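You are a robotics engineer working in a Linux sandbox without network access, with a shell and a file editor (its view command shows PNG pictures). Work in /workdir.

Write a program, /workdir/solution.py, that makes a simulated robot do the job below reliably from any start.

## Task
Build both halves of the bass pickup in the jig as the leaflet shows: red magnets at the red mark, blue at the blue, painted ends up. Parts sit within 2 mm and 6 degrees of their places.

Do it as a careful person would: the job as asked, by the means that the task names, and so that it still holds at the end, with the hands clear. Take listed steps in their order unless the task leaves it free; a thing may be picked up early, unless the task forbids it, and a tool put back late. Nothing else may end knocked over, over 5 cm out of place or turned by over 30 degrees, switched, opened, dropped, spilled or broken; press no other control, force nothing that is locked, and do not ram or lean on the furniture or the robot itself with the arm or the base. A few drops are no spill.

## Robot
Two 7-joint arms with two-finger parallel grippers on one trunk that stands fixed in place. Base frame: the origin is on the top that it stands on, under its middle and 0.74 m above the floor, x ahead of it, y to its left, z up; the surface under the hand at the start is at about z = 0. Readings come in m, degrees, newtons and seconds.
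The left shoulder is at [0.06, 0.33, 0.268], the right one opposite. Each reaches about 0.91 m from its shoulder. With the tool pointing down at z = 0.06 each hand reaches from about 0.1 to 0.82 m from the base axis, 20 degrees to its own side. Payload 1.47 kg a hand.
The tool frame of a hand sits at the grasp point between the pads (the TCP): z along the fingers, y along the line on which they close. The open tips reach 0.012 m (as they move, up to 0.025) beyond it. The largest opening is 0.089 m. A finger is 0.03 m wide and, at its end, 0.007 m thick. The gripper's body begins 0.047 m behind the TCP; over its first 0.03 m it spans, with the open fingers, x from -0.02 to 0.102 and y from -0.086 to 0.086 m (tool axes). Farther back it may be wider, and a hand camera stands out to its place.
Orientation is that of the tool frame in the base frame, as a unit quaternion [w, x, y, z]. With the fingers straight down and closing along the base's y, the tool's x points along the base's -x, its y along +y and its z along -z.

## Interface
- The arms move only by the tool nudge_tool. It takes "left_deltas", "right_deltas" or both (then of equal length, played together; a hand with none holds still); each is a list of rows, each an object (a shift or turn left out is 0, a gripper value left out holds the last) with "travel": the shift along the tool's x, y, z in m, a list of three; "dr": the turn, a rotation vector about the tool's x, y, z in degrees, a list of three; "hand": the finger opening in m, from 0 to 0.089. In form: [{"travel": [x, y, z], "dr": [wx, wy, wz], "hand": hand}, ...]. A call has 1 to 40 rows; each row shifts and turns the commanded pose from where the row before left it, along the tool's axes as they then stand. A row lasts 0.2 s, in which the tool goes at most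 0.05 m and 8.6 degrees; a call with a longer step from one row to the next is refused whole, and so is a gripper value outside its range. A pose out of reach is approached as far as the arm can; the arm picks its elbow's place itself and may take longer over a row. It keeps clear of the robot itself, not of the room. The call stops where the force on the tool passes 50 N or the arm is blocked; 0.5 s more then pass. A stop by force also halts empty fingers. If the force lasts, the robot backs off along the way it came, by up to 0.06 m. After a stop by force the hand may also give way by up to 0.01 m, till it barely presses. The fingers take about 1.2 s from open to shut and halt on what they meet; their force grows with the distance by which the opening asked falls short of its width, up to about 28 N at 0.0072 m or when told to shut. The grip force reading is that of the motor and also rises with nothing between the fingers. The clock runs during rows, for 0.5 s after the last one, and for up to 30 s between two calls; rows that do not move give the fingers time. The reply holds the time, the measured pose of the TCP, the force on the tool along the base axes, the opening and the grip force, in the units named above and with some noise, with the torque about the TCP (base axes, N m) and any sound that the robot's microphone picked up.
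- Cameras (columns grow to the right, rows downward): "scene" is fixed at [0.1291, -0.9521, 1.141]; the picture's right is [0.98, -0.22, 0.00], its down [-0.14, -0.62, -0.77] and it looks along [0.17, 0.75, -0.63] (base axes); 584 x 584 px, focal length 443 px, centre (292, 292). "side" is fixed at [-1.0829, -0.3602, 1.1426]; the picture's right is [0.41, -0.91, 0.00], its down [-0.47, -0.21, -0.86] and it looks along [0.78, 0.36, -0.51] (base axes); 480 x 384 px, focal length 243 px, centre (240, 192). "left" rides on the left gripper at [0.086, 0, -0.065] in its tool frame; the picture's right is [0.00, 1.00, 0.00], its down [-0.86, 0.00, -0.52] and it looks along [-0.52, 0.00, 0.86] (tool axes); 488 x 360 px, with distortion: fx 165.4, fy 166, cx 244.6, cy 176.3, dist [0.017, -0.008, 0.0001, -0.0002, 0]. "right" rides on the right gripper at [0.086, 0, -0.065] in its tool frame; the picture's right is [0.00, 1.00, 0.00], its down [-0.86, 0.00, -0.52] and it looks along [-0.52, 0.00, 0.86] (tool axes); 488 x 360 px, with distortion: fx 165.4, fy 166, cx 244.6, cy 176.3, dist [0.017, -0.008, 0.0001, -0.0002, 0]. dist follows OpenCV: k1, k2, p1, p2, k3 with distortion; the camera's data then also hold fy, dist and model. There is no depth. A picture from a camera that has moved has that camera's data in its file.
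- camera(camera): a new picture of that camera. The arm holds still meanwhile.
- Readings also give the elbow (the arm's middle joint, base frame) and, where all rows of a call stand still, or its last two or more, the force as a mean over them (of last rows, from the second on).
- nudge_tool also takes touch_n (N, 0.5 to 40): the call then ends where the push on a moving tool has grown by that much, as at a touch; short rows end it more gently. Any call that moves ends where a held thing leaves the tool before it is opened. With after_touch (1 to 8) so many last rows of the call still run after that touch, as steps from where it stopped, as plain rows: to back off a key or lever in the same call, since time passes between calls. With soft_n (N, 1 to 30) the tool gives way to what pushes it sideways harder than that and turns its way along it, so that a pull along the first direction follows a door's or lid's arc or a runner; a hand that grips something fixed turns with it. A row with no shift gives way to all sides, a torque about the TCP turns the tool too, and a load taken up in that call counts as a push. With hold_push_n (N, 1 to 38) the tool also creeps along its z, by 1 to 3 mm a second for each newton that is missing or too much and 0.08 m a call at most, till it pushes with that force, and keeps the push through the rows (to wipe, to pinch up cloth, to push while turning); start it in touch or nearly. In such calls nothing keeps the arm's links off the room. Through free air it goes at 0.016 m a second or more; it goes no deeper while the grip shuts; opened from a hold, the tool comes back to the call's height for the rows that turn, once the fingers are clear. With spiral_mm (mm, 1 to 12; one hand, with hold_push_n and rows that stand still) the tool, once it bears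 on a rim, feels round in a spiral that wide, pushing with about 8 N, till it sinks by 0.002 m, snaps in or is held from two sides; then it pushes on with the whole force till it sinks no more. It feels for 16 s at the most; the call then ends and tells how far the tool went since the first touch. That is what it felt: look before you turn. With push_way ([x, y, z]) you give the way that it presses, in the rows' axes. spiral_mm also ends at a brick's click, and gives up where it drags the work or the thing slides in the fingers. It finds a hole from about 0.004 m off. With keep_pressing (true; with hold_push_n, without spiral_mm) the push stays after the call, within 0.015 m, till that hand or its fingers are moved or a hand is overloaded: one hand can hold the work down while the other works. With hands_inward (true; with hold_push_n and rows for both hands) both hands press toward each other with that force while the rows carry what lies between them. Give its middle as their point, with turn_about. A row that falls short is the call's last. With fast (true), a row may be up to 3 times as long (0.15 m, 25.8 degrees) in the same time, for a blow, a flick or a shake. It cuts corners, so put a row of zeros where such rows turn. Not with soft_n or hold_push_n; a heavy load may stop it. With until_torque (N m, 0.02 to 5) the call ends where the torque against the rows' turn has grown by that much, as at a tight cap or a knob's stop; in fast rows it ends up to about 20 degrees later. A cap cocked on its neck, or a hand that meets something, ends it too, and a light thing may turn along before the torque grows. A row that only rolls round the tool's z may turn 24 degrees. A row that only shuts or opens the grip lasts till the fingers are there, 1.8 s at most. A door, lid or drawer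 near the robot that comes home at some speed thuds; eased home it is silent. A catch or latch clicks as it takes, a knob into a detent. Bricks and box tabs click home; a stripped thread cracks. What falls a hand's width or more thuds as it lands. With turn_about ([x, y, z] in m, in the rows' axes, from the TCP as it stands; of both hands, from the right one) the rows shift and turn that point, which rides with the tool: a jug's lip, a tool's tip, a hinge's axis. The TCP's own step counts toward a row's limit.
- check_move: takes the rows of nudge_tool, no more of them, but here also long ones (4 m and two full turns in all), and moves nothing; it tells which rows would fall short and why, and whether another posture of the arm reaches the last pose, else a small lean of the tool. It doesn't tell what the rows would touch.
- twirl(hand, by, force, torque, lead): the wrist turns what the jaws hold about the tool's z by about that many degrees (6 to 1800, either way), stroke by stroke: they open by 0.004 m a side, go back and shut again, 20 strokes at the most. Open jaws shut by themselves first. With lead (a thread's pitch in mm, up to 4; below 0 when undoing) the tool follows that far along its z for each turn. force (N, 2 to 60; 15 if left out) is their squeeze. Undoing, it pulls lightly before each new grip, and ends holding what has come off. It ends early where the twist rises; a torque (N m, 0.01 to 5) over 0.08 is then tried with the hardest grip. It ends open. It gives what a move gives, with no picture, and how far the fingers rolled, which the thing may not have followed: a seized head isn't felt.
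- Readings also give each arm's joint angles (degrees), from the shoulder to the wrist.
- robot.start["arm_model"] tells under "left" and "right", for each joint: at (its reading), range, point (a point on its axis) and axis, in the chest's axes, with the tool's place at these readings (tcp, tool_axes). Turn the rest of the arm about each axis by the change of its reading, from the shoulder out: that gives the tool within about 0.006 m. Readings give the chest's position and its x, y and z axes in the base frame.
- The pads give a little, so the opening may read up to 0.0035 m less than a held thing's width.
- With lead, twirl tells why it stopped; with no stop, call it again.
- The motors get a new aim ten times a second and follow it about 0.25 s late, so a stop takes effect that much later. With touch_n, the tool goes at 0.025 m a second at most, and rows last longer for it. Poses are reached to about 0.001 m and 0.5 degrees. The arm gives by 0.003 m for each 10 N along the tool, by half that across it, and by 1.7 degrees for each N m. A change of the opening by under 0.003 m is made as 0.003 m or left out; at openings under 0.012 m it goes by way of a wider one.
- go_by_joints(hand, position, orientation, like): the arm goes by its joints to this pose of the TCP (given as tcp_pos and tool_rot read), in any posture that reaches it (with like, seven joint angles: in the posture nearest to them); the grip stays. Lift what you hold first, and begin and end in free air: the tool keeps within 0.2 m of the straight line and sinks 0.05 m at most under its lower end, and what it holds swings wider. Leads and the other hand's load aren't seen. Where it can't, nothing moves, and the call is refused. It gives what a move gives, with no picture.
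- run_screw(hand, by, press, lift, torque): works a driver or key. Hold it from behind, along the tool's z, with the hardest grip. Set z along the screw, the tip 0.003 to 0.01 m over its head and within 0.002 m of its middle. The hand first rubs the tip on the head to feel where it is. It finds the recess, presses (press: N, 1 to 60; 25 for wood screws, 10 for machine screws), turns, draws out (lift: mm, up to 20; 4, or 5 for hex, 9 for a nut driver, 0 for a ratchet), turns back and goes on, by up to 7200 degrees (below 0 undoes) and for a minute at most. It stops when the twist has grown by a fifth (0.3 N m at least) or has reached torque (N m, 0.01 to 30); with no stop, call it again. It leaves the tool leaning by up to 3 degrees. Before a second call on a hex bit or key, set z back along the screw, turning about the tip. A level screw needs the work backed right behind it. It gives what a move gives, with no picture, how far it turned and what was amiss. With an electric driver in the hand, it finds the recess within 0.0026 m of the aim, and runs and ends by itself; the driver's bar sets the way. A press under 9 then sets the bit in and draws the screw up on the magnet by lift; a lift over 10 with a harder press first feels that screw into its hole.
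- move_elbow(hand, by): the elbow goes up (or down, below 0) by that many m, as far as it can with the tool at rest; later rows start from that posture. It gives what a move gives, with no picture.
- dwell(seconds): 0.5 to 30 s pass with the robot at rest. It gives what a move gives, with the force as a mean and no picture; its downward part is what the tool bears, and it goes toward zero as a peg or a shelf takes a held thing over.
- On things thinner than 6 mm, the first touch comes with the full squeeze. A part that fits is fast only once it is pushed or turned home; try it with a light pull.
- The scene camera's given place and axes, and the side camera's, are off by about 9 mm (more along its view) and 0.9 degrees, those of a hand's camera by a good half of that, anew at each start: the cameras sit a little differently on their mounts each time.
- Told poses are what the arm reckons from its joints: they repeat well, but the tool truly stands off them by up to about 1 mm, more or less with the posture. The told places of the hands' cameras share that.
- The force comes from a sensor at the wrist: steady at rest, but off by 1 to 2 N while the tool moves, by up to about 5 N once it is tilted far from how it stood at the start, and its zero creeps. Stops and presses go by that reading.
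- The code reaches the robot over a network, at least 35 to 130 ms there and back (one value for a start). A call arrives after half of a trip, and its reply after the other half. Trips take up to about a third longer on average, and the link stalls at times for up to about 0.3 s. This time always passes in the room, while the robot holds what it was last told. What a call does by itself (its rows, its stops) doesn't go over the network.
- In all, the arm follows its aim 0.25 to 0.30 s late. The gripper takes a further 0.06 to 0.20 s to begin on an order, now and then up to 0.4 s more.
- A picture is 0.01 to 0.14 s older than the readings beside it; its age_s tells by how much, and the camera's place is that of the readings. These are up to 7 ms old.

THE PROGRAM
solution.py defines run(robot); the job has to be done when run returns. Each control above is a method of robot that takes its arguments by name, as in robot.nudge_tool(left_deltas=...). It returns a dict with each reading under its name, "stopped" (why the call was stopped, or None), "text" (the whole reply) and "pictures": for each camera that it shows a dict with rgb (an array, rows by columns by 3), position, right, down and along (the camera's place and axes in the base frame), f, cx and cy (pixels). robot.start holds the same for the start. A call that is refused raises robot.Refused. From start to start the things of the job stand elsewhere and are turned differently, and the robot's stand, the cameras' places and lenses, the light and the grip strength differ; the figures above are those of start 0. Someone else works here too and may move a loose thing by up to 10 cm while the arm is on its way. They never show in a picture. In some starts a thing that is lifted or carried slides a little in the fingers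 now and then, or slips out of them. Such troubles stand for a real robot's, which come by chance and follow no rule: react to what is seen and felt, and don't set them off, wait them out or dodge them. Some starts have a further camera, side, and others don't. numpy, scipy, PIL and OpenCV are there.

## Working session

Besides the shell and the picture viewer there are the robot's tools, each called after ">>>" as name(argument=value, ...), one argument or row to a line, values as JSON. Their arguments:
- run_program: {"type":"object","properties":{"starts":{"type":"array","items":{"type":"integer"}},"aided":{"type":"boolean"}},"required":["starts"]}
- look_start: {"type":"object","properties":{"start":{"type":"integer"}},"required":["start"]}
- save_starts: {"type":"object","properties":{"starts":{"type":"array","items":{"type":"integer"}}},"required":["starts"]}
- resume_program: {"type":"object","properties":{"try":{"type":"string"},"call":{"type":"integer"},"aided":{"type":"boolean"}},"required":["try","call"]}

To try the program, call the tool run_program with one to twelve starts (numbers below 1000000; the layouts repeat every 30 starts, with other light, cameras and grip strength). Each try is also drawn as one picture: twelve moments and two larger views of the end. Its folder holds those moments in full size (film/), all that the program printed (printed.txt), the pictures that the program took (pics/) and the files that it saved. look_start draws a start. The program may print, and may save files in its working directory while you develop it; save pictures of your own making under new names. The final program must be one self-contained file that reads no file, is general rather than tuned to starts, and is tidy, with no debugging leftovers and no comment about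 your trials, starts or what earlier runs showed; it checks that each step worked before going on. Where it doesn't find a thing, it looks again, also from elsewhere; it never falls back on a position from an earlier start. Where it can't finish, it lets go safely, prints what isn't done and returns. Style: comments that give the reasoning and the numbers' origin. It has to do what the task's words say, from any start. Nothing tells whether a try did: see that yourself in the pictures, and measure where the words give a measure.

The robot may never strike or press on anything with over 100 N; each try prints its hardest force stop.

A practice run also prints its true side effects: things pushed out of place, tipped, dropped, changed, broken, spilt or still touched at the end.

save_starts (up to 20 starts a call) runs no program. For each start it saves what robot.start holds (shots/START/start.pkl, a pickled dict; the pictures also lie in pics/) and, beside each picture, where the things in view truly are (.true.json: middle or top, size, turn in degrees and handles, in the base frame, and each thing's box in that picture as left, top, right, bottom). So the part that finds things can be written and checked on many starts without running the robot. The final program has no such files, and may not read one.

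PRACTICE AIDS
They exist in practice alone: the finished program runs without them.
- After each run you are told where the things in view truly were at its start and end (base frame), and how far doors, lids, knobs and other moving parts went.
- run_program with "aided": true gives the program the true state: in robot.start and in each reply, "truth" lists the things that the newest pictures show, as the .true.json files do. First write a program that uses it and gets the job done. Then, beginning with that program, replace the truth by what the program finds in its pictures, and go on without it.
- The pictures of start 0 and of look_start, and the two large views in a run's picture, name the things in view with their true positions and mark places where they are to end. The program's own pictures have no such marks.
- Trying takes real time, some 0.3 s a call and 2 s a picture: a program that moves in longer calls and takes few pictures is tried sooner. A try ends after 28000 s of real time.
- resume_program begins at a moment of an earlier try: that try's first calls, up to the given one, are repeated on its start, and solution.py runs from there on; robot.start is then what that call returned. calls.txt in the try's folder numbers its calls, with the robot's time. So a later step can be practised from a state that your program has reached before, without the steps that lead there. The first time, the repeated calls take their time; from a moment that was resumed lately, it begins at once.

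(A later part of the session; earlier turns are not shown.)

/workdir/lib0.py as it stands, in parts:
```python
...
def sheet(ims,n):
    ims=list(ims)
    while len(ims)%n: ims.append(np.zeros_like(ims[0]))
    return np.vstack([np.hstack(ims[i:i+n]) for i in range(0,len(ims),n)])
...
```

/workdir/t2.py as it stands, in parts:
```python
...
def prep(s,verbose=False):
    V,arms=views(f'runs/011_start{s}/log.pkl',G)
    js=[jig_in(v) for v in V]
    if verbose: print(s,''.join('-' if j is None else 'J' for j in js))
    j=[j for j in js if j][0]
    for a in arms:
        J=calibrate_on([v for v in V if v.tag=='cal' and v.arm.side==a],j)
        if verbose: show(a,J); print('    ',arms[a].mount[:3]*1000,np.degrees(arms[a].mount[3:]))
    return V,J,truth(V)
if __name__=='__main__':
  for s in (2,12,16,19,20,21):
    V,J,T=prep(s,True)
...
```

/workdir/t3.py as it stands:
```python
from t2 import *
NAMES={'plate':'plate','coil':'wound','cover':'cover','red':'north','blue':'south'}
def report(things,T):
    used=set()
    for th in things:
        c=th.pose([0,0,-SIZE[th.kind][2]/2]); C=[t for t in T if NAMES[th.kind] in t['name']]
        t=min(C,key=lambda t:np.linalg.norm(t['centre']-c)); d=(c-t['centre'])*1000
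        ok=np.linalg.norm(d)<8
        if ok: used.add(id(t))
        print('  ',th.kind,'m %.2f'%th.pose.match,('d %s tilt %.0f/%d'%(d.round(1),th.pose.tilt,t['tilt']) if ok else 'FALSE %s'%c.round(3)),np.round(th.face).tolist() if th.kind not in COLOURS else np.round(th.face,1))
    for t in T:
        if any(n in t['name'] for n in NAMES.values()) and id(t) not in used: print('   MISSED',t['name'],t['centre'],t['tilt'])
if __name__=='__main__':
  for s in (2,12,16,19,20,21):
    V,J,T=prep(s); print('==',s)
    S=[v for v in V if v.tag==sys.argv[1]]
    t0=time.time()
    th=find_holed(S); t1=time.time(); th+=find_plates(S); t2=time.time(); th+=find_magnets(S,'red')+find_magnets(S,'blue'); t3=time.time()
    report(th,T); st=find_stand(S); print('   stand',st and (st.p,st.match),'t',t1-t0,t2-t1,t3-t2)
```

>>> run_program(
  starts=[0,5,10,11,15,20,23,28,19],
  aided=true,
)

```text
start 0: the program ran to its end; ended at 70 s after 55 calls; force stops 0; side effects: none; picture: runs/015_start0/film.png
truly, at the start (base frame, m): pickup jig middle [0.261, -0.251, 0.012], turned 42.0 degrees; brass base plate middle [0.259, 0.03, 0.017], turned -87.0 degrees; wound coil middle [0.388, -0.021, 0.016], turned 162.0 degrees; pickup cover middle [0.39, 0.084, 0.013], turned 39.0 degrees; north pole magnet middle [0.256, -0.427, 0.01], turned 155.0 degrees; north pole magnet middle [0.365, -0.449, 0.01], turned -121.0 degrees; brass base plate middle [0.259, -0.06, 0.017], turned -92.0 degrees; wound coil middle [0.323, -0.06, 0.016], turned -85.0 degrees; pickup cover middle [0.387, -0.089, 0.015], turned 108.0 degrees; south pole magnet middle [0.365, -0.423, 0.01], turned -149.0 degrees; south pole magnet middle [0.336, -0.434, 0.022], turned -90.0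 degrees; coil board middle [0.325, -0.015, 0.008], turned -90.0 degrees; blue tour t-shirt middle [0.341, -0.787, 0.046], its own corners (two of the hem, then the upper outer ends) [[0.383, -0.688, 0.002], [0.365, -0.72, 0.002], [0.301, -0.69, 0.031], [0.315, -0.691, 0.004]], the middle of its top edge [0.32, -0.845, 0.079], 12% lying open; pickup leaflet middle [0.554, -0.287, 0.133], turned -94.0 degrees; power plug middle [0.467, 0.216, 0.009], turned -90.0 degrees; screw carton middle [0.685, 0.105, 0.02], turned -96.0 degrees
truly, at the end (base frame, m): pickup jig middle [0.261, -0.251, 0.012], turned 42.0 degrees; wound coil middle [0.388, -0.021, 0.016], turned 162.0 degrees; pickup cover middle [0.39, 0.084, 0.013], turned 39.0 degrees; north pole magnet middle [0.256, -0.427, 0.01], turned 155.0 degrees; north pole magnet middle [0.284, -0.434, 0.022], turned -90.0 degrees; north pole magnet middle [0.365, -0.449, 0.01], turned -121.0 degrees; north pole magnet middle [0.336, -0.498, 0.022], turned -90.0 degrees; brass base plate middle [0.259, -0.06, 0.017], turned -92.0 degrees; wound coil middle [0.323, -0.06, 0.016], turned -85.0 degrees; pickup cover middle [0.387, -0.089, 0.015], turned 108.0 degrees; south pole magnet middle [0.365, -0.423, 0.01], turned -149.0 degrees; south pole magnet middle [0.336, -0.434, 0.022], turned -90.0 degrees; south pole magnet middle [0.284, -0.466, 0.022], turned -90.0 degrees; south pole magnet middle [0.284, -0.498, 0.022], turned -90.0 degrees; magnet stand middle [0.31, -0.45, 0.009], turned -90.0 degrees; coil board middle [0.325, -0.015, 0.008], turned -90.0 degrees
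real 146.87182879447937 69.6

start 5: the program ran to its end; ended at 90 s after 59 calls; force stops 0; side effects: none; picture: runs/015_start5/film.png
truly, at the start (base frame, m): pickup jig middle [0.245, -0.23, 0.012], turned -138.0 degrees; brass base plate middle [0.259, 0.03, 0.017], turned -87.0 degrees; wound coil middle [0.323, 0.03, 0.016], turned -94.0 degrees; pickup cover middle [0.259, 0.142, 0.007], turned 2.0 degrees; north pole magnet middle [0.257, -0.386, 0.01], turned 16.0 degrees; north pole magnet middle [0.284, -0.434, 0.022], turned -90.0 degrees; north pole magnet middle [0.367, -0.437, 0.01], turned 71.0 degrees; north pole magnet middle [0.335, -0.525, 0.01], turned 151.0 degrees; brass base plate middle [0.259, -0.06, 0.017], turned -92.0 degrees; wound coil middle [0.323, -0.06, 0.016], turned -85.0 degrees; pickup cover middle [0.417, 0.053, 0.015], turned -173.0 degrees; south pole magnet middle [0.35, -0.376, 0.01], turned -99.0 degrees; south pole magnet middle [0.336, -0.434, 0.022], turned -90.0 degrees; south pole magnet middle [0.284, -0.466, 0.022], turned -90.0 degrees; south pole magnet middle [0.292, -0.527, 0.01], turned 38.0 degrees; coil board middle [0.325, -0.015, 0.008], turned -90.0 degrees
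truly, at the end (base frame, m): pickup jig middle [0.245, -0.23, 0.012], turned -138.0 degrees; brass base plate middle [0.259, 0.03, 0.017], turned -87.0 degrees; wound coil middle [0.323, 0.03, 0.016], turned -94.0 degrees; pickup cover middle [0.259, 0.142, 0.007], turned 2.0 degrees; north pole magnet middle [0.257, -0.386, 0.01], turned 16.0 degrees; north pole magnet middle [0.284, -0.434, 0.022], turned -90.0 degrees; north pole magnet middle [0.367, -0.437, 0.01], turned 71.0 degrees; north pole magnet middle [0.335, -0.525, 0.01], turned 151.0 degrees; brass base plate middle [0.259, -0.06, 0.017], turned -92.0 degrees; wound coil middle [0.323, -0.06, 0.016], turned -85.0 degrees; pickup cover middle [0.417, 0.053, 0.015], turned -173.0 degrees; south pole magnet middle [0.35, -0.376, 0.01], turned -99.0 degrees; south pole magnet middle [0.336, -0.434, 0.022], turned -90.0 degrees; south pole magnet middle [0.284, -0.466, 0.022], turned -90.0 degrees; south pole magnet middle [0.292, -0.527, 0.01], turned 38.0 degrees; magnet stand middle [0.31, -0.45, 0.009], turned -90.0 degrees
real 179.5191752910614 89.6

start 10: the program ran to its end; ended at 74 s after 55 calls; force stops 0; side effects: none; picture: runs/015_start10/film.png
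truly, at the start (base frame, m): pickup jig middle [0.316, -0.032, 0.012], turned 118.0 degrees; brass base plate middle [0.259, 0.23, 0.017], turned -87.0 degrees; wound coil middle [0.256, 0.325, 0.008], turned -16.0 degrees; pickup cover middle [0.334, 0.298, 0.012], turned 129.0 degrees; north pole magnet middle [0.284, -0.202, 0.022], turned -90.0 degrees; north pole magnet middle [0.284, -0.234, 0.022], turned -90.0 degrees; north pole magnet middle [0.336, -0.266, 0.022], turned -90.0 degrees; north pole magnet middle [0.336, -0.298, 0.022], turned -90.0 degrees; brass base plate middle [0.259, 0.14, 0.017], turned -92.0 degrees; wound coil middle [0.323, 0.14, 0.016], turned -85.0 degrees; pickup cover middle [0.387, 0.14, 0.015], turned -96.0 degrees; south pole magnet middle [0.336, -0.202, 0.022], turned -90.0 degrees; south pole magnet middle [0.336, -0.234, 0.022], turned -90.0 degrees; south pole magnet middle [0.284, -0.266, 0.022], turned -90.0 degrees; south pole magnet middle [0.26, -0.327, 0.01], turned 17.0 degrees; pickup leaflet middle [0.545, -0.086, 0.133], turned -92.0 degrees
truly, at the end (base frame, m): pickup jig middle [0.316, -0.032, 0.012], turned 118.0 degrees; brass base plate middle [0.259, 0.23, 0.017], turned -87.0 degrees; wound coil middle [0.256, 0.325, 0.008], turned -16.0 degrees; pickup cover middle [0.334, 0.298, 0.012], turned 129.0 degrees; north pole magnet middle [0.284, -0.202, 0.022], turned -90.0 degrees; north pole magnet middle [0.284, -0.234, 0.022], turned -90.0 degrees; brass base plate middle [0.259, 0.14, 0.017], turned -92.0 degrees; wound coil middle [0.323, 0.14, 0.016], turned -85.0 degrees; pickup cover middle [0.387, 0.14, 0.015], turned -96.0 degrees; south pole magnet middle [0.336, -0.202, 0.022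], turned -90.0 degrees; south pole magnet middle [0.336, -0.234, 0.022], turned -90.0 degrees; south pole magnet middle [0.284, -0.266, 0.022], turned -90.0 degrees; magnet stand middle [0.31, -0.25, 0.009], turned -90.0 degrees; coil board middle [0.325, 0.185, 0.008], turned -90.0 degrees; blue tour t-shirt middle [0.341, -0.587, 0.046], its own corners (two of the hem, then the upper outer ends) [[0.383, -0.488, 0.002], [0.365, -0.52, 0.002], [0.301, -0.49, 0.031], [0.315, -0.491, 0.004]], the middle of its top edge [0.32, -0.645, 0.079], 12% lying open; pickup leaflet middle [0.545, -0.086, 0.133], turned -92.0 degrees
real 154.75933861732483 73.4

start 11: the program ran to its end; ended at 70 s after 55 calls; force stops 0; side effects: none; picture: runs/015_start11/film.png
truly, at the start (base frame, m): pickup jig middle [0.239, -0.091, 0.012], turned 73.0 degrees; brass base plate middle [0.209, 0.18, 0.017], turned -87.0 degrees; wound coil middle [0.274, 0.167, 0.016], turned 94.0 degrees; pickup cover middle [0.287, 0.284, 0.007], turned -119.0 degrees; north pole magnet middle [0.191, -0.297, 0.004], turned -61.0 degrees; north pole magnet middle [0.234, -0.284, 0.022], turned -90.0 degrees; north pole magnet middle [0.286, -0.316, 0.022], turned -90.0 degrees; north pole magnet middle [0.263, -0.376, 0.01], turned 99.0 degrees; brass base plate middle [0.209, 0.09, 0.017], turned -92.0 degrees; wound coil middle [0.273, 0.09, 0.016], turned -85.0 degrees; pickup cover middle [0.376, 0.165, 0.014], turned 24.0 degrees; south pole magnet middle [0.308, -0.222, 0.01], turned 178.0 degrees; south pole magnet middle [0.316, -0.284, 0.01], turned -14.0 degrees; south pole magnet middle [0.234, -0.316, 0.022], turned -90.0 degrees; south pole magnet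 middle [0.234, -0.348, 0.022], turned -90.0 degrees; pickup leaflet middle [0.498, -0.091, 0.133], turned -91.0 degrees
truly, at the end (base frame, m): pickup jig middle [0.239, -0.091, 0.012], turned 73.0 degrees; brass base plate middle [0.209, 0.18, 0.017], turned -87.0 degrees; wound coil middle [0.274, 0.167, 0.016], turned 94.0 degrees; pickup cover middle [0.287, 0.284, 0.007], turned -119.0 degrees; north pole magnet middle [0.191, -0.297, 0.004], turned -61.0 degrees; north pole magnet middle [0.234, -0.284, 0.022], turned -90.0 degrees; north pole magnet middle [0.286, -0.316, 0.022], turned -90.0 degrees; north pole magnet middle [0.263, -0.376, 0.01], turned 99.0 degrees; brass base plate middle [0.209, 0.09, 0.017], turned -92.0 degrees; wound coil middle [0.273, 0.09, 0.016], turned -85.0 degrees; pickup cover middle [0.376, 0.165, 0.014], turned 24.0 degrees; south pole magnet middle [0.308, -0.222, 0.01], turned 178.0 degrees; south pole magnet middle [0.316, -0.284, 0.01], turned -14.0 degrees; south pole magnet middle [0.234, -0.316, 0.022], turned -90.0 degrees; south pole magnet middle [0.234, -0.348, 0.022], turned -90.0 degrees; blue tour t-shirt middle [0.291, -0.637, 0.046], its own corners (two of the hem, then the upper outer ends) [[0.333, -0.538, 0.002], [0.315, -0.57, 0.002], [0.251, -0.54, 0.031], [0.265, -0.541, 0.004]], the middle of its top edge [0.27, -0.695, 0.079], 12% lying open
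real 153.02615404129028 70.2

start 15: the program ran to its end; ended at 68 s after 55 calls; force stops 0; side effects: none; picture: runs/015_start15/film.png
truly, at the start (base frame, m): pickup jig middle [0.31, -0.04, 0.012], turned -90.0 degrees; brass base plate middle [0.259, 0.23, 0.017], turned -87.0 degrees; wound coil middle [0.325, 0.209, 0.016], turned 28.0 degrees; pickup cover middle [0.344, 0.294, 0.012], turned -50.0 degrees; north pole magnet middle [0.264, -0.16, 0.004], turned -147.0 degrees; north pole magnet middle [0.284, -0.234, 0.022], turned -90.0 degrees; north pole magnet middle [0.336, -0.266, 0.022], turned -90.0 degrees; north pole magnet middle [0.336, -0.298, 0.022], turned -90.0 degrees; brass base plate middle [0.259, 0.14, 0.017], turned -92.0 degrees; wound coil middle [0.328, 0.098, 0.016], turned 99.0 degrees; pickup cover middle [0.387, 0.14, 0.015], turned -96.0 degrees; south pole magnet middle [0.336, -0.202, 0.022], turned -90.0 degrees; south pole magnet middle [0.364, -0.241, 0.01], turned -20.0 degrees; south pole magnet middle [0.284, -0.266, 0.022], turned -90.0 degrees; south pole magnet middle [0.284, -0.33, 0.01], turned 117.0 degrees; coil board middle [0.325, 0.185, 0.008], turned -90.0 degrees
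truly, at the end (base frame, m): pickup jig middle [0.31, -0.04, 0.012], turned -90.0 degrees; brass base plate middle [0.259, 0.23, 0.017], turned -87.0 degrees; wound coil middle [0.325, 0.209, 0.016], turned 28.0 degrees; pickup cover middle [0.344, 0.294, 0.012], turned -50.0 degrees; north pole magnet middle [0.264, -0.16, 0.004], turned -147.0 degrees; north pole magnet middle [0.284, -0.234, 0.022], turned -90.0 degrees; brass base plate middle [0.259, 0.14, 0.017], turned -92.0 degrees; wound coil middle [0.328, 0.098, 0.016], turned 99.0 degrees; pickup cover middle [0.387, 0.14, 0.015], turned -96.0 degrees; south pole magnet middle [0.336, -0.202, 0.022], turned -90.0 degrees; south pole magnet middle [0.364, -0.241, 0.01], turned -20.0 degrees; south pole magnet middle [0.284, -0.266, 0.022], turned -90.0 degrees; magnet stand middle [0.31, -0.25, 0.009], turned -90.0 degrees; blue tour t-shirt middle [0.341, -0.587, 0.046], its own corners (two of the hem, then the upper outer ends) [[0.384, -0.488, 0.002], [0.365, -0.52, 0.002], [0.302, -0.49, 0.031], [0.315, -0.491, 0.004]], the middle of its top edge [0.32, -0.645, 0.079], 12% lying open; coil board middle [0.325, 0.185, 0.008], turned -90.0 degrees; pickup leaflet middle [0.554, -0.055, 0.133], turned -94.0 degrees
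real 142.49752163887024 67.5

start 20: the program ran to its end; ended at 77 s after 57 calls; force stops 0; side effects: none; picture: runs/015_start20/film.png
truly, at the start (base frame, m): pickup jig middle [0.26, -0.19, 0.012], turned -90.0 degrees; brass base plate middle [0.209, 0.08, 0.017], turned -87.0 degrees; wound coil middle [0.314, 0.101, 0.016], turned 55.0 degrees; pickup cover middle [0.25, 0.191, 0.007], turned 82.0 degrees; north pole magnet middle [0.234, -0.352, 0.022], turned -90.0 degrees; north pole magnet middle [0.234, -0.384, 0.022], turned -90.0 degrees; north pole magnet middle [0.332, -0.465, 0.004], turned 88.0 degrees; north pole magnet middle [0.286, -0.448, 0.022], turned -90.0 degrees; brass base plate middle [0.209, -0.01, 0.017], turned -92.0 degrees; wound coil middle [0.38, 0.111, 0.013], turned -84.0 degrees; pickup cover middle [0.337, -0.01, 0.015], turned -96.0 degrees; south pole magnet middle [0.314, -0.401, 0.01], turned 179.0 degrees; south pole magnet middle [0.286, -0.384, 0.022], turned -90.0 degrees; south pole magnet middle [0.234, -0.416, 0.022], turned -90.0 degrees; south pole magnet middle [0.234, -0.448, 0.022], turned -90.0 degrees; pickup leaflet middle [0.493, -0.169, 0.133], turned -90.0 degrees
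truly, at the end (base frame, m): pickup jig middle [0.26, -0.19, 0.012], turned -90.0 degrees; brass base plate middle [0.209, 0.08, 0.017], turned -87.0 degrees; wound coil middle [0.314, 0.101, 0.016], turned 55.0 degrees; pickup cover middle [0.25, 0.191, 0.007], turned 82.0 degrees; north pole magnet middle [0.234, -0.352, 0.022], turned -90.0 degrees; north pole magnet middle [0.234, -0.384, 0.022], turned -90.0 degrees; north pole magnet middle [0.332, -0.465, 0.004], turned 88.0 degrees; north pole magnet middle [0.286, -0.448, 0.022], turned -90.0 degrees; brass base plate middle [0.209, -0.01, 0.017], turned -92.0 degrees; wound coil middle [0.38, 0.111, 0.013], turned -84.0 degrees; pickup cover middle [0.337, -0.01, 0.015], turned -96.0 degrees; south pole magnet middle [0.314, -0.401, 0.01], turned 179.0 degrees; south pole magnet middle [0.286, -0.384, 0.022], turned -90.0 degrees; south pole magnet middle [0.234, -0.416, 0.022], turned -90.0 degrees; south pole magnet middle [0.234, -0.448, 0.022], turned -90.0 degrees; magnet stand middle [0.26, -0.4, 0.009], turned -90.0 degrees
real 160.832581281662 77.4

start 23: the program ran to its end; ended at 71 s after 55 calls; force stops 0; side effects: none; picture: runs/015_start23/film.png
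truly, at the start (base frame, m): pickup jig middle [0.215, -0.183, 0.012], turned -26.0 degrees; brass base plate middle [0.209, 0.08, 0.017], turned -87.0 degrees; wound coil middle [0.223, 0.18, 0.008], turned -24.0 degrees; pickup cover middle [0.306, 0.175, 0.007], turned 162.0 degrees; north pole magnet middle [0.234, -0.352, 0.022], turned -90.0 degrees; north pole magnet middle [0.234, -0.384, 0.022], turned -90.0 degrees; north pole magnet middle [0.286, -0.416, 0.022], turned -90.0 degrees; brass base plate middle [0.209, -0.01, 0.017], turned -92.0 degrees; wound coil middle [0.268, -0.039, 0.016], turned -131.0 degrees; pickup cover middle [0.337, -0.01, 0.015], turned -96.0 degrees; south pole magnet middle [0.251, -0.496, 0.004], turned -172.0 degrees; south pole magnet middle [0.234, -0.448, 0.022], turned -90.0 degrees; pickup leaflet middle [0.505, -0.185, 0.133], turned -88.0 degrees; coil board middle [0.275, 0.035, 0.008], turned -90.0 degrees; screw carton middle [0.635, 0.155, 0.02], turned -96.0 degrees; blue tour t-shirt middle [0.291, -0.737, 0.046], its own corners (two of the hem, then the upper outer ends) [[0.333, -0.638, 0.002], [0.315, -0.67, 0.002], [0.251, -0.64, 0.031], [0.265, -0.641, 0.004]], the middle of its top edge [0.27, -0.795, 0.079], 12% lying open
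truly, at the end (base frame, m): pickup jig middle [0.215, -0.183, 0.012], turned -26.0 degrees; brass base plate middle [0.209, 0.08, 0.017], turned -87.0 degrees; wound coil middle [0.223, 0.18, 0.008], turned -24.0 degrees; pickup cover middle [0.306, 0.175, 0.007], turned 162.0 degrees; north pole magnet middle [0.234, -0.352, 0.022], turned -90.0 degrees; north pole magnet middle [0.234, -0.384, 0.022], turned -90.0 degrees; north pole magnet middle [0.286, -0.416, 0.022], turned -90.0 degrees; north pole magnet middle [0.313, -0.437, 0.01], turned 33.0 degrees; brass base plate middle [0.209, -0.01, 0.017], turned -92.0 degrees; wound coil middle [0.268, -0.039, 0.016], turned -131.0 degrees; pickup cover middle [0.337, -0.01, 0.015], turned -96.0 degrees; south pole magnet middle [0.314, -0.396, 0.01], turned -54.0 degrees; south pole magnet middle [0.266, -0.322, 0.01], turned -39.0 degrees; south pole magnet middle [0.251, -0.496, 0.004], turned -172.0 degrees; south pole magnet middle [0.234, -0.448, 0.022], turned -90.0 degrees; magnet stand middle [0.26, -0.4, 0.009], turned -90.0 degrees
real 156.34102201461792 71.3

start 28: the program ran to its end; ended at 67 s after 55 calls; force stops 0; side effects: none; picture: runs/015_start28/film.png
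truly, at the start (base frame, m): pickup jig middle [0.279, -0.057, 0.012], turned 145.0 degrees; brass base plate middle [0.259, 0.23, 0.017], turned -87.0 degrees; wound coil middle [0.283, 0.313, 0.008], turned 80.0 degrees; pickup cover middle [0.371, 0.292, 0.011], turned 171.0 degrees; north pole magnet middle [0.284, -0.202, 0.022], turned -90.0 degrees; north pole magnet middle [0.284, -0.234, 0.022], turned -90.0 degrees; north pole magnet middle [0.385, -0.278, 0.004], turned -52.0 degrees; north pole magnet middle [0.336, -0.298, 0.022], turned -90.0 degrees; brass base plate middle [0.259, 0.14, 0.017], turned -92.0 degrees; wound coil middle [0.323, 0.14, 0.016], turned -85.0 degrees; pickup cover middle [0.4, 0.097, 0.015], turned -80.0 degrees; south pole magnet middle [0.336, -0.202, 0.022], turned -90.0 degrees; south pole magnet middle [0.336, -0.234, 0.022], turned -90.0 degrees; south pole magnet middle [0.284, -0.266, 0.022], turned -90.0 degrees; south pole magnet middle [0.284, -0.329, 0.01], turned 163.0 degrees; pickup leaflet middle [0.558, 0.011, 0.133], turned -86.0 degrees
truly, at the end (base frame, m): pickup jig middle [0.279, -0.057, 0.012], turned 145.0 degrees; brass base plate middle [0.259, 0.23, 0.017], turned -87.0 degrees; wound coil middle [0.283, 0.313, 0.008], turned 80.0 degrees; pickup cover middle [0.371, 0.292, 0.011], turned 171.0 degrees; north pole magnet middle [0.284, -0.202, 0.022], turned -90.0 degrees; north pole magnet middle [0.284, -0.234, 0.022], turned -90.0 degrees; brass base plate middle [0.259, 0.14, 0.017], turned -92.0 degrees; wound coil middle [0.323, 0.14, 0.016], turned -85.0 degrees; pickup cover middle [0.4, 0.097, 0.015], turned -80.0 degrees; south pole magnet middle [0.336, -0.202, 0.022], turned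 -90.0 degrees; south pole magnet middle [0.336, -0.234, 0.022], turned -90.0 degrees; south pole magnet middle [0.284, -0.266, 0.022], turned -90.0 degrees; magnet stand middle [0.31, -0.25, 0.009], turned -90.0 degrees; blue tour t-shirt middle [0.341, -0.587, 0.046], its own corners (two of the hem, then the upper outer ends) [[0.383, -0.488, 0.002], [0.365, -0.52, 0.002], [0.301, -0.49, 0.031], [0.315, -0.491, 0.004]], the middle of its top edge [0.32, -0.645, 0.079], 12% lying open; coil board middle [0.325, 0.185, 0.008], turned -90.0 degrees; pickup leaflet middle [0.558, 0.011, 0.133], turned -86.0 degrees
real 143.6639587879181 66.6

start 19: the program ran to its end; ended at 73 s after 55 calls; force stops 0; side effects: none; picture: runs/015_start19/film.png
truly, at the start (base frame, m): pickup jig middle [0.274, -0.042, 0.012], turned 93.0 degrees; brass base plate middle [0.259, 0.23, 0.017], turned -87.0 degrees; wound coil middle [0.316, 0.286, 0.014], turned 82.0 degrees; pickup cover middle [0.393, 0.27, 0.014], turned 7.0 degrees; north pole magnet middle [0.284, -0.202, 0.022], turned -90.0 degrees; north pole magnet middle [0.284, -0.234, 0.022], turned -90.0 degrees; north pole magnet middle [0.336, -0.266, 0.022], turned -90.0 degrees; north pole magnet middle [0.336, -0.298, 0.022], turned -90.0 degrees; brass base plate middle [0.259, 0.14, 0.017], turned -92.0 degrees; wound coil middle [0.33, 0.108, 0.016], turned -119.0 degrees; pickup cover middle [0.387, 0.14, 0.015], turned -96.0 degrees; south pole magnet middle [0.363, -0.235, 0.01], turned 16.0 degrees; south pole magnet middle [0.336, -0.234, 0.022], turned -90.0 degrees; south pole magnet middle [0.284, -0.266, 0.022], turned -90.0 degrees; south pole magnet middle [0.284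, -0.298, 0.022], turned -90.0 degrees; pickup leaflet middle [0.539, 0.01, 0.133], turned -88.0 degrees
truly, at the end (base frame, m): pickup jig middle [0.274, -0.042, 0.012], turned 93.0 degrees; brass base plate middle [0.259, 0.23, 0.017], turned -87.0 degrees; wound coil middle [0.316, 0.286, 0.014], turned 82.0 degrees; pickup cover middle [0.393, 0.27, 0.014], turned 7.0 degrees; north pole magnet middle [0.284, -0.202, 0.022], turned -90.0 degrees; north pole magnet middle [0.284, -0.234, 0.022], turned -90.0 degrees; brass base plate middle [0.259, 0.14, 0.017], turned -92.0 degrees; wound coil middle [0.33, 0.108, 0.016], turned -119.0 degrees; pickup cover middle [0.387, 0.14, 0.015], turned -96.0 degrees; magnet stand middle [0.31, -0.25, 0.009], turned -90.0 degrees; blue tour t-shirt middle [0.341, -0.587, 0.046], its own corners (two of the hem, then the upper outer ends) [[0.383, -0.488, 0.002], [0.365, -0.52, 0.002], [0.301, -0.49, 0.031], [0.315, -0.491, 0.004]], the middle of its top edge [0.32, -0.645, 0.079], 12% lying open; coil board middle [0.325, 0.185, 0.008], turned -90.0 degrees; pickup leaflet middle [0.539, 0.01, 0.133], turned -88.0 degrees
real 158.12168908119202 72.8
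```

```bash
cd /workdir; sed -i "s#runs/011_start{s}#runs/015_start{s}#" t2.py; sed -i 's/for s in (2,12,16,19,20,21)/for s in (0,5,10,11,15,19,20,23,28)/' t3.py; python3 - <<'E'
from t2 import *
V,J,T=prep(11,True)
cv2.imwrite('v/a.png',sheet([v.rgb.astype(np.uint8)[...,::-1] for v in V if v.tag=='s0'],3))
for s in (0,5,10,15,19,20,23,28): prep(s,True)
E
python3 t3.py s0
```

```text
11 JJ----JJJJJJJJ
left [239.  -91.4  18. ] yaw 72.53 tilt 0.00 match 0.99 seen 0.98
     [ -0.524   2.466 -11.297] [0.33  0.131 0.089]
right [239. -91.  18.] yaw 72.94 tilt 0.00 match 1.00 seen 0.95
     [0.546 3.678 8.37 ] [0.12  0.087 0.073]
0 J---JJJJJJJJJJ
left [ 260.7 -250.9   18. ] yaw 41.66 tilt 0.00 match 1.00 seen 0.98
     [-3.342 -3.294  8.52 ] [ 0.41  -0.256 -0.06 ]
right [ 261.8 -250.1   18. ] yaw 42.36 tilt 0.00 match 1.00 seen 1.00
     [ 2.598 -0.384 -6.023] [-0.124 -0.316 -0.247]
5 J----JJJJJJJJJ
left [ 245.3 -230.    18. ] yaw -137.94 tilt 0.00 match 1.00 seen 1.00
     [-1.504 -2.878  1.046] [-0.399 -0.142 -0.073]
right [ 244.8 -229.8   18. ] yaw -138.00 tilt 0.00 match 1.00 seen 0.99
     [-2.336 -2.121  2.592] [-0.386  0.107  0.063]
10 -J----JJJJJ--J
left [316.2 -32.1  18. ] yaw 118.01 tilt 0.00 match 1.00 seen 0.97
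     [-0.66   0.049  3.095] [-1.215 -0.221 -0.137]
right [316.2 -33.3  18. ] yaw 118.02 tilt 0.00 match 1.00 seen 1.00
     [ 2.43  -0.062 -5.025] [-0.289 -0.259 -0.212]
15 JJ----JJJJJJJJ
left [310.5 -40.4  18. ] yaw -90.02 tilt 0.00 match 1.00 seen 0.96
     [-0.657  2.872  7.572] [-0.1    0.257  0.222]
right [310.8 -40.5  18. ] yaw -90.29 tilt 0.00 match 1.00 seen 0.99
     [ 1.806  1.95  -5.254] [ 0.542 -0.465 -0.288]
19 JJ----JJJJJJJJ
left [273.4 -41.7  18. ] yaw 92.58 tilt 0.00 match 1.00 seen 0.97
     [-6.092  0.192  8.602] [-0.916  0.055  0.141]
right [273.6 -42.8  18. ] yaw 93.00 tilt 0.00 match 0.98 seen 1.00
     [ 7.734 -2.089  6.38 ] [ 0.24  -0.452 -0.39 ]
20 J----JJJJJJJJJ
left [ 259.9 -189.9   18. ] yaw -90.16 tilt 0.00 match 0.97 seen 0.96
     [-1.981  3.245  3.738] [-0.764  0.05   0.053]
right [ 259.9 -190.2   18. ] yaw -89.59 tilt 0.00 match 1.00 seen 0.99
     [-3.17  -1.783 -4.706] [-0.527  0.14   0.119]
23 J----JJJJJJJJJ
left [ 215.4 -183.1   18. ] yaw -25.49 tilt 0.00 match 1.00 seen 1.00
     [ 3.528 -1.525  8.86 ] [-0.392  0.097  0.045]
right [ 214.9 -183.    18. ] yaw -25.28 tilt 0.00 match 0.99 seen 0.94
     [-4.332  0.559  3.874] [ 0.001 -0.215 -0.077]
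28 JJ----JJJJJJJJ
left [278.7 -56.8  18. ] yaw 145.70 tilt 0.00 match 1.00 seen 1.00
     [ 1.845 -2.496  4.992] [-0.146  0.251  0.129]
right [278.8 -55.9  18. ] yaw 145.47 tilt 0.00 match 0.99 seen 0.95
     [-3.013  2.752  0.183] [-0.142 -0.033  0.054]
== 0
   coil m 0.79 d [-1.4  0.5  1.8] tilt 0/0 [59.0, 55.0, 53.0]
   coil m 0.81 d [-1.6  0.8  1.5] tilt 1/0 [80.0, 79.0, 74.0]
   cover m 0.63 d [-2.9 -0.   3.3] tilt 13/12 [255.0, 255.0, 228.0]
   cover m 0.82 d [-1.9  1.1  2.1] tilt 1/0 [248.0, 230.0, 181.0]
   plate m 0.81 d [-1.   0.4  1.5] tilt 1/0 [[165.0, 121.0, 35.0], [214.0, 162.0, 50.0], [178.0, 134.0, 42.0]]
   plate m 0.77 d [-0.1  0.4  1.3] tilt 2/0 [[170.0, 124.0, 37.0], [224.0, 173.0, 54.0], [197.0, 151.0, 45.0]]
   plate m 0.43 FALSE [ 0.256  0.033 -0.001] [[169.0, 124.0, 36.0], [218.0, 167.0, 53.0], [193.0, 147.0, 47.0]]
   plate m 0.61 FALSE [ 0.257 -0.065  0.006] [[158.0, 116.0, 36.0], [213.0, 162.0, 50.0], [175.0, 130.0, 41.0]]
   red m 0.68 d [ 0.3  0.4 -2.6] tilt 0/0 [25.7  3.   0. ]
   red m 0.60 d [ 1.2  1.6 -1.9] tilt 0/0 [14.3  3.   0. ]
   red m 0.64 d [ 0.2  0.2 -1.8] tilt 0/0 [15.5  3.   0. ]
   red m 1.00 d [ 0.7  0.9 -1.6] tilt 0/0 [25.4  2.   0. ]
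   red m 0.00 FALSE [ 0.331 -0.414  0.036] [42.9  2.   0. ]
   blue m 0.82 d [ 0.3  1.2 -0.9] tilt 0/0 [26.5  3.   0. ]
   blue m 0.77 d [ 0.2  0.1 -2.1] tilt 0/0 [26.4  3.   0. ]
   blue m 0.95 d [ 0.9  1.3 -1.7] tilt 0/0 [14.5  3.   0. ]
   blue m 0.98 d [ 0.3  0.2 -1.3] tilt 0/0 [27.1  2.   0. ]
   stand (array([ 0.31 , -0.449,  0.018]), np.float64(0.7246376811594203)) t 1.4036555290222168 5.072410583496094 1.9178311824798584
== 5
   coil m 0.96 d [-0.1 -0.  -0.1] tilt 1/0 [54.0, 57.0, 59.0]
   cover m 0.96 d [-0.5  0.1  0.1] tilt 0/0 [212.0, 215.0, 193.0]
   cover m 0.97 d [ 0.  -0.4 -0.4] tilt 0/0 [248.0, 251.0, 227.0]
   coil m 0.94 d [-0.1  0.2 -0.6] tilt 1/0 [69.0, 75.0, 80.0]
   plate m 1.00 d [-0.1  0.1  0.1] tilt 0/0 [[150.0, 120.0, 40.0], [190.0, 160.0, 58.0], [164.0, 135.0, 48.0]]
   plate m 0.94 d [ 0.1 -0.3  3.7] tilt 8/0 [[150.0, 121.0, 43.0], [176.0, 149.0, 54.0], [176.0, 144.0, 51.0]]
   plate m 0.67 FALSE [0.258 0.033 0.006] [[150.0, 121.0, 41.0], [171.0, 143.0, 53.0], [178.0, 145.0, 51.0]]
   plate m 0.63 FALSE [ 0.257 -0.059  0.005] [[151.0, 120.0, 41.0], [184.0, 154.0, 56.0], [161.0, 131.0, 46.0]]
   red m 0.67 d [-0.4  0.2 -0.2] tilt 0/0 [15.6  3.   0. ]
   red m 0.78 d [-0.4 -0.5 -0.9] tilt 0/0 [14.6  3.   0. ]
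   red m 0.85 d [-0.7 -0.1 -0.5] tilt 0/0 [25.3  3.   0. ]
   red m 0.46 FALSE [ 0.474 -0.158  0.033] [41.6  3.   0. ]
   red m 0.62 FALSE [ 0.471 -0.145  0.039] [46.3  2.   0. ]
   red m 0.90 d [-0.4 -0.6 -1.6] tilt 0/0 [14.5  2.   0. ]
   blue m 0.74 d [-0.4 -0.4 -0.9] tilt 0/0 [15.6  3.   0. ]
   blue m 0.88 d [-0.9 -0.  -0.1] tilt 0/0 [27.8  3.   0. ]
   blue m 0.83 d [-0.8  0.1 -0.1] tilt 0/0 [26.1  3.   0. ]
   blue m 0.92 d [-0.7 -0.2 -1.1] tilt 0/0 [14.3  2.   0. ]
   stand (array([ 0.309, -0.45 ,  0.018]), np.float64(0.9293478260869565)) t 1.4072628021240234 5.166903018951416 2.1519925594329834
== 10
   coil m 0.95 d [ 0.5  0.2 -0.5] tilt 1/0 [50.0, 60.0, 68.0]
   coil m 0.98 d [ 0.9  0.5 -0.3] tilt 0/0 [50.0, 60.0, 66.0]
   cover m 1.00 d [ 0.6  0.2 -0.2] tilt 1/0 [200.0, 221.0, 203.0]
   cover m 1.00 d [ 0.4  0.8 -0.4] tilt 8/8 [208.0, 232.0, 227.0]
   plate m 1.00 d [ 0.5  0.3 -0.8] tilt 0/0 [[115.0, 100.0, 35.0], [147.0, 133.0, 50.0], [153.0, 141.0, 53.0]]
   plate m 1.00 d [ 0.5  0.6 -0.6] tilt 0/0 [[120.0, 106.0, 37.0], [138.0, 123.0, 45.0], [136.0, 123.0, 47.0]]
   red m 0.90 d [-1.1 -0.3  2.1] tilt 0/0 [27.4  4.   0. ]
   red m 0.94 d [-1.  -0.6  0.9] tilt 0/0 [26.1  4.   0. ]
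   red m 0.92 d [-1.  -0.4  1.6] tilt 0/0 [27.2  3.   0. ]
   red m 0.88 d [-1.  -0.6  1.3] tilt 0/0 [27.2  3.   0. ]
   blue m 0.95 d [-1.1 -0.4  1.2] tilt 0/0 [26.  4.  0.]
   blue m 0.82 d [-0.8 -0.2  2.6] tilt 0/0 [20.5  4.   0. ]
   blue m 0.87 d [-1.1 -0.4  2.1] tilt 0/0 [30.7  3.   0. ]
   blue m 0.95 d [-1.2 -0.4  1.9] tilt 0/0 [26.4  3.   0. ]
   stand (array([ 0.309, -0.251,  0.018]), np.float64(0.8786231884057971)) t 1.4142873287200928 5.265108346939087 1.979407787322998
== 11
   coil m 0.71 d [-0.9 -0.2 -1. ] tilt 1/0 [68.0, 72.0, 76.0]
   cover m 0.82 d [ 0.2 -1.1 -1.2] tilt 11/12 [255.0, 253.0, 227.0]
   coil m 0.68 d [-0.3 -0.1 -1.1] tilt 0/0 [74.0, 80.0, 83.0]
   cover m 0.82 d [ 0.  -0.1 -0.7] tilt 1/0 [254.0, 254.0, 227.0]
   plate m 0.58 d [-0.5  0.5  0.2] tilt 4/0 [[134.0, 105.0, 34.0], [142.0, 112.0, 37.0], [150.0, 119.0, 41.0]]
   plate m 0.66 d [1.1 0.1 2.4] tilt 8/0 [[140.0, 110.0, 36.0], [137.0, 108.0, 35.0], [148.0, 117.0, 40.0]]
   plate m 0.58 d [-0.6  0.7 -2.8] tilt 3/0 [[139.0, 110.0, 36.0], [137.0, 109.0, 36.0], [148.0, 119.0, 41.0]]
   plate m 0.50 FALSE [0.205 0.093 0.004] [[133.0, 104.0, 34.0], [143.0, 115.0, 39.0], [146.0, 117.0, 39.0]]
   red m 0.95 d [ 0.5 -0.3 -0.1] tilt 0/0 [25.8  4.   0. ]
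   red m 0.63 d [1.1 0.1 1.3] tilt 90/90 [ 5.3  4.  55.4]
   red m 0.91 d [ 0.5 -0.3 -0.3] tilt 0/0 [27.4  3.   0. ]
   red m 0.88 d [ 0.5 -0.1 -0.5] tilt 0/0 [15.8  3.   0. ]
   red m 0.34 FALSE [0.442 0.069 0.024] [30.3  3.   0. ]
   blue m 1.00 d [ 0.5 -0.1  0.2] tilt 0/0 [29.9  5.   0. ]
   blue m 0.88 d [ 0.3 -0.2  0.5] tilt 0/0 [16.3  4.   0. ]
   blue m 1.00 d [ 0.4 -0.2 -0.5] tilt 0/0 [29.5  3.   0. ]
   blue m 0.97 d [ 0.1 -0.4  0.8] tilt 0/0 [17.9  3.   0. ]
   stand (array([ 0.261, -0.3  ,  0.018]), np.float64(0.9420289855072463)) t 1.45664381980896 5.154812574386597 2.039092779159546
== 15
   coil m 0.99 d [ 0.1  0.1 -0.8] tilt 1/0 [49.0, 57.0, 60.0]
   coil m 0.94 d [-0.  -0.2 -0.8] tilt 0/0 [52.0, 60.0, 63.0]
   cover m 1.00 d [ 0.1 -0.1 -0.6] tilt 1/0 [208.0, 225.0, 197.0]
   cover m 1.00 d [ 0.  -0.2 -0.3] tilt 9/9 [219.0, 240.0, 226.0]
   plate m 1.00 d [ 0.1  0.  -0.7] tilt 1/0 [[123.0, 104.0, 33.0], [134.0, 118.0, 40.0], [168.0, 151.0, 53.0]]
   plate m 1.00 d [ 0.   0.3 -0.5] tilt 1/0 [[131.0, 113.0, 37.0], [140.0, 122.0, 42.0], [152.0, 135.0, 48.0]]
   red m 0.86 d [-1.3 -0.2 -2.2] tilt 0/0 [25.6  4.   0. ]
   red m 0.57 d [0.9 1.4 2.5] tilt 90/90 [ 6.5  4.  41.5]
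   red m 0.82 d [-1.1  0.2 -1.5] tilt 0/0 [23.6  3.   0. ]
   red m 0.85 d [-1.1  0.3 -0.9] tilt 0/0 [25.4  3.   0. ]
   red m 0.35 FALSE [0.494 0.095 0.035] [45.3  2.   0. ]
   red m 0.48 FALSE [0.492 0.084 0.033] [42.5  2.   0. ]
   blue m 0.95 d [-1.1  0.4  1.1] tilt 0/0 [17.7  4.   0. ]
   blue m 0.87 d [-0.9  0.3 -1.1] tilt 0/0 [26.  4.  0.]
   blue m 0.85 d [-1.3  0.1 -1.6] tilt 0/0 [15.2  3.   0. ]
   blue m 0.85 d [-1.1  0.3 -0.8] tilt 0/0 [28.1  3.   0. ]
   stand (array([ 0.309, -0.25 ,  0.018]), np.float64(0.8097826086956522)) t 1.3804724216461182 5.19013524055481 1.9567782878875732
== 19
   coil m 0.99 d [-0.6 -0.8 -0. ] tilt 1/0 [55.0, 59.0, 61.0]
   cover m 1.00 d [-0.8 -0.8  0.7] tilt 16/16 [226.0, 230.0, 197.0]
   coil m 0.97 d [-1.  -0.9  0.3] tilt 12/12 [60.0, 65.0, 66.0]
   cover m 1.00 d [-0.4 -1.2  0.1] tilt 1/0 [220.0, 224.0, 191.0]
   plate m 1.00 d [-0.4 -0.2  0.4] tilt 0/0 [[142.0, 115.0, 36.0], [152.0, 125.0, 41.0], [183.0, 154.0, 53.0]]
   plate m 0.98 d [-0.5 -0.5 -0.2] tilt 1/0 [[130.0, 104.0, 31.0], [156.0, 130.0, 43.0], [186.0, 156.0, 53.0]]
   plate m 0.35 FALSE [ 0.256  0.137 -0.002] [[128.0, 103.0, 31.0], [149.0, 123.0, 43.0], [181.0, 152.0, 51.0]]
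   plate m 0.53 FALSE [0.257 0.225 0.002] [[142.0, 114.0, 36.0], [149.0, 123.0, 42.0], [180.0, 150.0, 51.0]]
   red m 0.94 d [-2.  -1.6  1.2] tilt 0/0 [27.2  4.   0. ]
   red m 0.88 d [-2.5 -1.   2.5] tilt 0/0 [27.4  4.   0. ]
   red m 0.82 d [-2.4 -1.3  2. ] tilt 0/0 [28.7  3.   0. ]
   red m 0.85 d [-2.1 -1.3  2.1] tilt 0/0 [27.9  3.   0. ]
   blue m 0.86 d [-2.2 -0.9  3.1] tilt 0/0 [28.9  4.   0. ]
   blue m 0.78 d [-2.3 -1.3  2.5] tilt 0/0 [30.3  3.   0. ]
   blue m 0.92 d [-2.5 -1.5  1.4] tilt 0/0 [28.  3.  0.]
   blue m 0.83 d [-2.3 -1.5  1.3] tilt 0/0 [16.7  3.   0. ]
   stand (array([ 0.308, -0.252,  0.018]), np.float64(0.9039855072463768)) t 1.503253698348999 5.432069301605225 2.012544631958008
== 20
   coil m 0.91 d [-0.4  0.1 -1. ] tilt 25/25 [92.0, 90.0, 86.0]
   cover m 0.90 d [ 0.3  0.9 -0.1] tilt 4/0 [254.0, 255.0, 254.0]
   coil m 0.85 d [-0.2 -0.2 -1.3] tilt 0/0 [69.0, 71.0, 73.0]
   cover m 0.69 d [-0.  -0.   0.6] tilt 7/0 [254.0, 254.0, 253.0]
   plate m 0.71 d [ 0.2 -0.   0.2] tilt 4/0 [[166.0, 129.0, 43.0], [157.0, 122.0, 41.0], [123.0, 99.0, 32.0]]
   plate m 0.91 d [0.3 0.3 1.2] tilt 6/0 [[151.0, 117.0, 39.0], [115.0, 92.0, 29.0], [181.0, 141.0, 48.0]]
   plate m 0.82 FALSE [ 0.206 -0.011  0.008] [[150.0, 116.0, 37.0], [115.0, 91.0, 30.0], [177.0, 138.0, 49.0]]
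   plate m 0.75 FALSE [0.206 0.081 0.008] [[167.0, 130.0, 44.0], [157.0, 122.0, 41.0], [122.0, 98.0, 32.0]]
   red m 0.62 d [ 1.3  1.4 -1.4] tilt 90/90 [ 2.6  3.  79. ]
   red m 0.74 d [ 0.4 -0.  -1.4] tilt 0/0 [25.9  3.   0. ]
   red m 0.49 FALSE [ 0.418 -0.035  0.035] [45.4  3.   0. ]
   red m 0.72 d [ 0.3 -0.2 -1. ] tilt 0/0 [26.  3.  0.]
   red m 0.65 d [ 0.1 -0.3 -0.9] tilt 0/0 [25.9  3.   0. ]
   blue m 0.79 d [-0.1 -0.1  0.1] tilt 0/0 [26.9  3.   0. ]
   blue m 0.82 d [ 0.4 -0.3 -1.6] tilt 0/0 [27.3  4.   0. ]
   blue m 0.79 d [ 0.3 -0.3 -0.9] tilt 0/0 [29.5  3.   0. ]
   blue m 0.73 d [0.1 0.  0. ] tilt 0/0 [17.7  3.   0. ]
   stand (array([ 0.26 , -0.4  ,  0.018]), np.float64(0.6956521739130435)) t 1.3988702297210693 5.43442964553833 1.9619472026824951
== 23
   cover m 1.00 d [-0.2  0.5  0.1] tilt 0/0 [244.0, 243.0, 205.0]
   coil m 0.99 d [-0.3  0.3 -0.1] tilt 0/0 [71.0, 74.0, 73.0]
   coil m 0.90 d [-0.   0.2 -0.6] tilt 1/0 [62.0, 64.0, 65.0]
   cover m 0.94 d [ 0.1  0.2 -0.6] tilt 2/0 [221.0, 220.0, 183.0]
   coil m 0.53 FALSE [ 0.229  0.192 -0.011] [67.0, 70.0, 68.0]
   plate m 0.77 d [ 0.3 -0.1  0.1] tilt 3/0 [[131.0, 102.0, 30.0], [131.0, 101.0, 30.0], [124.0, 95.0, 28.0]]
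   plate m 0.79 d [0.9 0.3 1.6] tilt 6/0 [[117.0, 90.0, 25.0], [118.0, 92.0, 25.0], [142.0, 111.0, 33.0]]
   plate m 0.61 FALSE [ 0.204 -0.011  0.002] [[117.0, 90.0, 25.0], [116.0, 90.0, 26.0], [140.0, 109.0, 34.0]]
   plate m 0.72 FALSE [0.508 0.675 0.02 ] [[140.0, 145.0, 137.0], [166.0, 111.0, 15.0]]
   plate m 0.80 FALSE [0.204 0.082 0.001] [[132.0, 102.0, 30.0], [131.0, 102.0, 31.0], [121.0, 94.0, 27.0]]
   plate m 0.63 FALSE [0.513 0.683 0.01 ] [[144.0, 147.0, 138.0], [162.0, 107.0, 15.0]]
   red m 0.36 FALSE [ 0.427 -0.051  0.033] [43.6  3.   0. ]
   red m 0.59 d [-0.2  0.  -0.3] tilt 0/0 [16.5  3.   0. ]
   red m 0.73 d [-0.3 -0.  -0.6] tilt 0/0 [26.3  3.   0. ]
   red m 0.87 d [-0.3 -0.  -0.9] tilt 0/0 [26.4  3.   0. ]
   red m 0.48 FALSE [ 0.426 -0.043  0.039] [48.  2.  0.]
   red m 0.81 d [-0.1 -0.6  0.3] tilt 0/0 [33.3  2.   0. ]
   blue m 0.87 d [-0.3 -0.2 -0.2] tilt 0/0 [19.2  4.   0. ]
   blue m 0.74 d [ 0.9 -0.2  3.2] tilt 90/90 [ 7.2  3.  79.8]
   blue m 0.82 d [-0.1  0.1  0. ] tilt 0/0 [17.5  3.   0. ]
   blue m 0.94 d [ 0.1  0.2 -0.2] tilt 0/0 [28.3  3.   0. ]
   stand (array([ 0.26 , -0.4  ,  0.018]), np.float64(0.947463768115942)) t 1.508575677871704 5.19790506362915 1.9004490375518799
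== 28
   cover m 0.91 d [ 0.4  1.5 -0. ] tilt 1/0 [223.0, 198.0, 149.0]
   coil m 0.78 d [-0.1  0.7  0.1] tilt 1/0 [57.0, 54.0, 49.0]
   cover m 0.80 d [-0.6  0.9  0.7] tilt 17/18 [247.0, 221.0, 174.0]
   coil m 0.59 d [-1.1 -0.1  1.2] tilt 4/0 [63.0, 59.0, 53.0]
   plate m 0.61 d [-0.2 -0.1 -0.3] tilt 1/0 [[138.0, 94.0, 23.0], [179.0, 129.0, 36.0], [195.0, 142.0, 41.0]]
   plate m 0.53 d [ 0.6  0.1 -0.4] tilt 0/0 [[156.0, 108.0, 29.0], [168.0, 120.0, 33.0], [179.0, 128.0, 37.0]]
   red m 0.63 d [ 1.7  1.2 -0.2] tilt 90/90 [ 3.8  4.  51.7]
   red m 0.77 d [ 0.2  0.4 -1.6] tilt 0/0 [25.3  4.   0. ]
   red m 0.69 d [ 1.2  0.7 -1.5] tilt 0/0 [24.5  4.   0. ]
   red m 0.72 d [ 0.4  0.4 -1.8] tilt 0/0 [24.  3.  0.]
   blue m 0.83 d [ 0.6  0.9 -1.4] tilt 0/0 [26.  4.  0.]
   blue m 0.81 d [ 0.1  0.1 -0.6] tilt 0/0 [15.3  4.   0. ]
   blue m 0.82 d [ 0.7  0.8 -2. ] tilt 0/0 [24.9  3.   0. ]
   blue m 0.69 d [ 0.8  0.2 -2.2] tilt 0/0 [27.4  3.   0. ]
   stand (array([ 0.309, -0.25 ,  0.018]), np.float64(0.5869565217391305)) t 1.370502233505249 5.041229724884033 1.882631778717041
```

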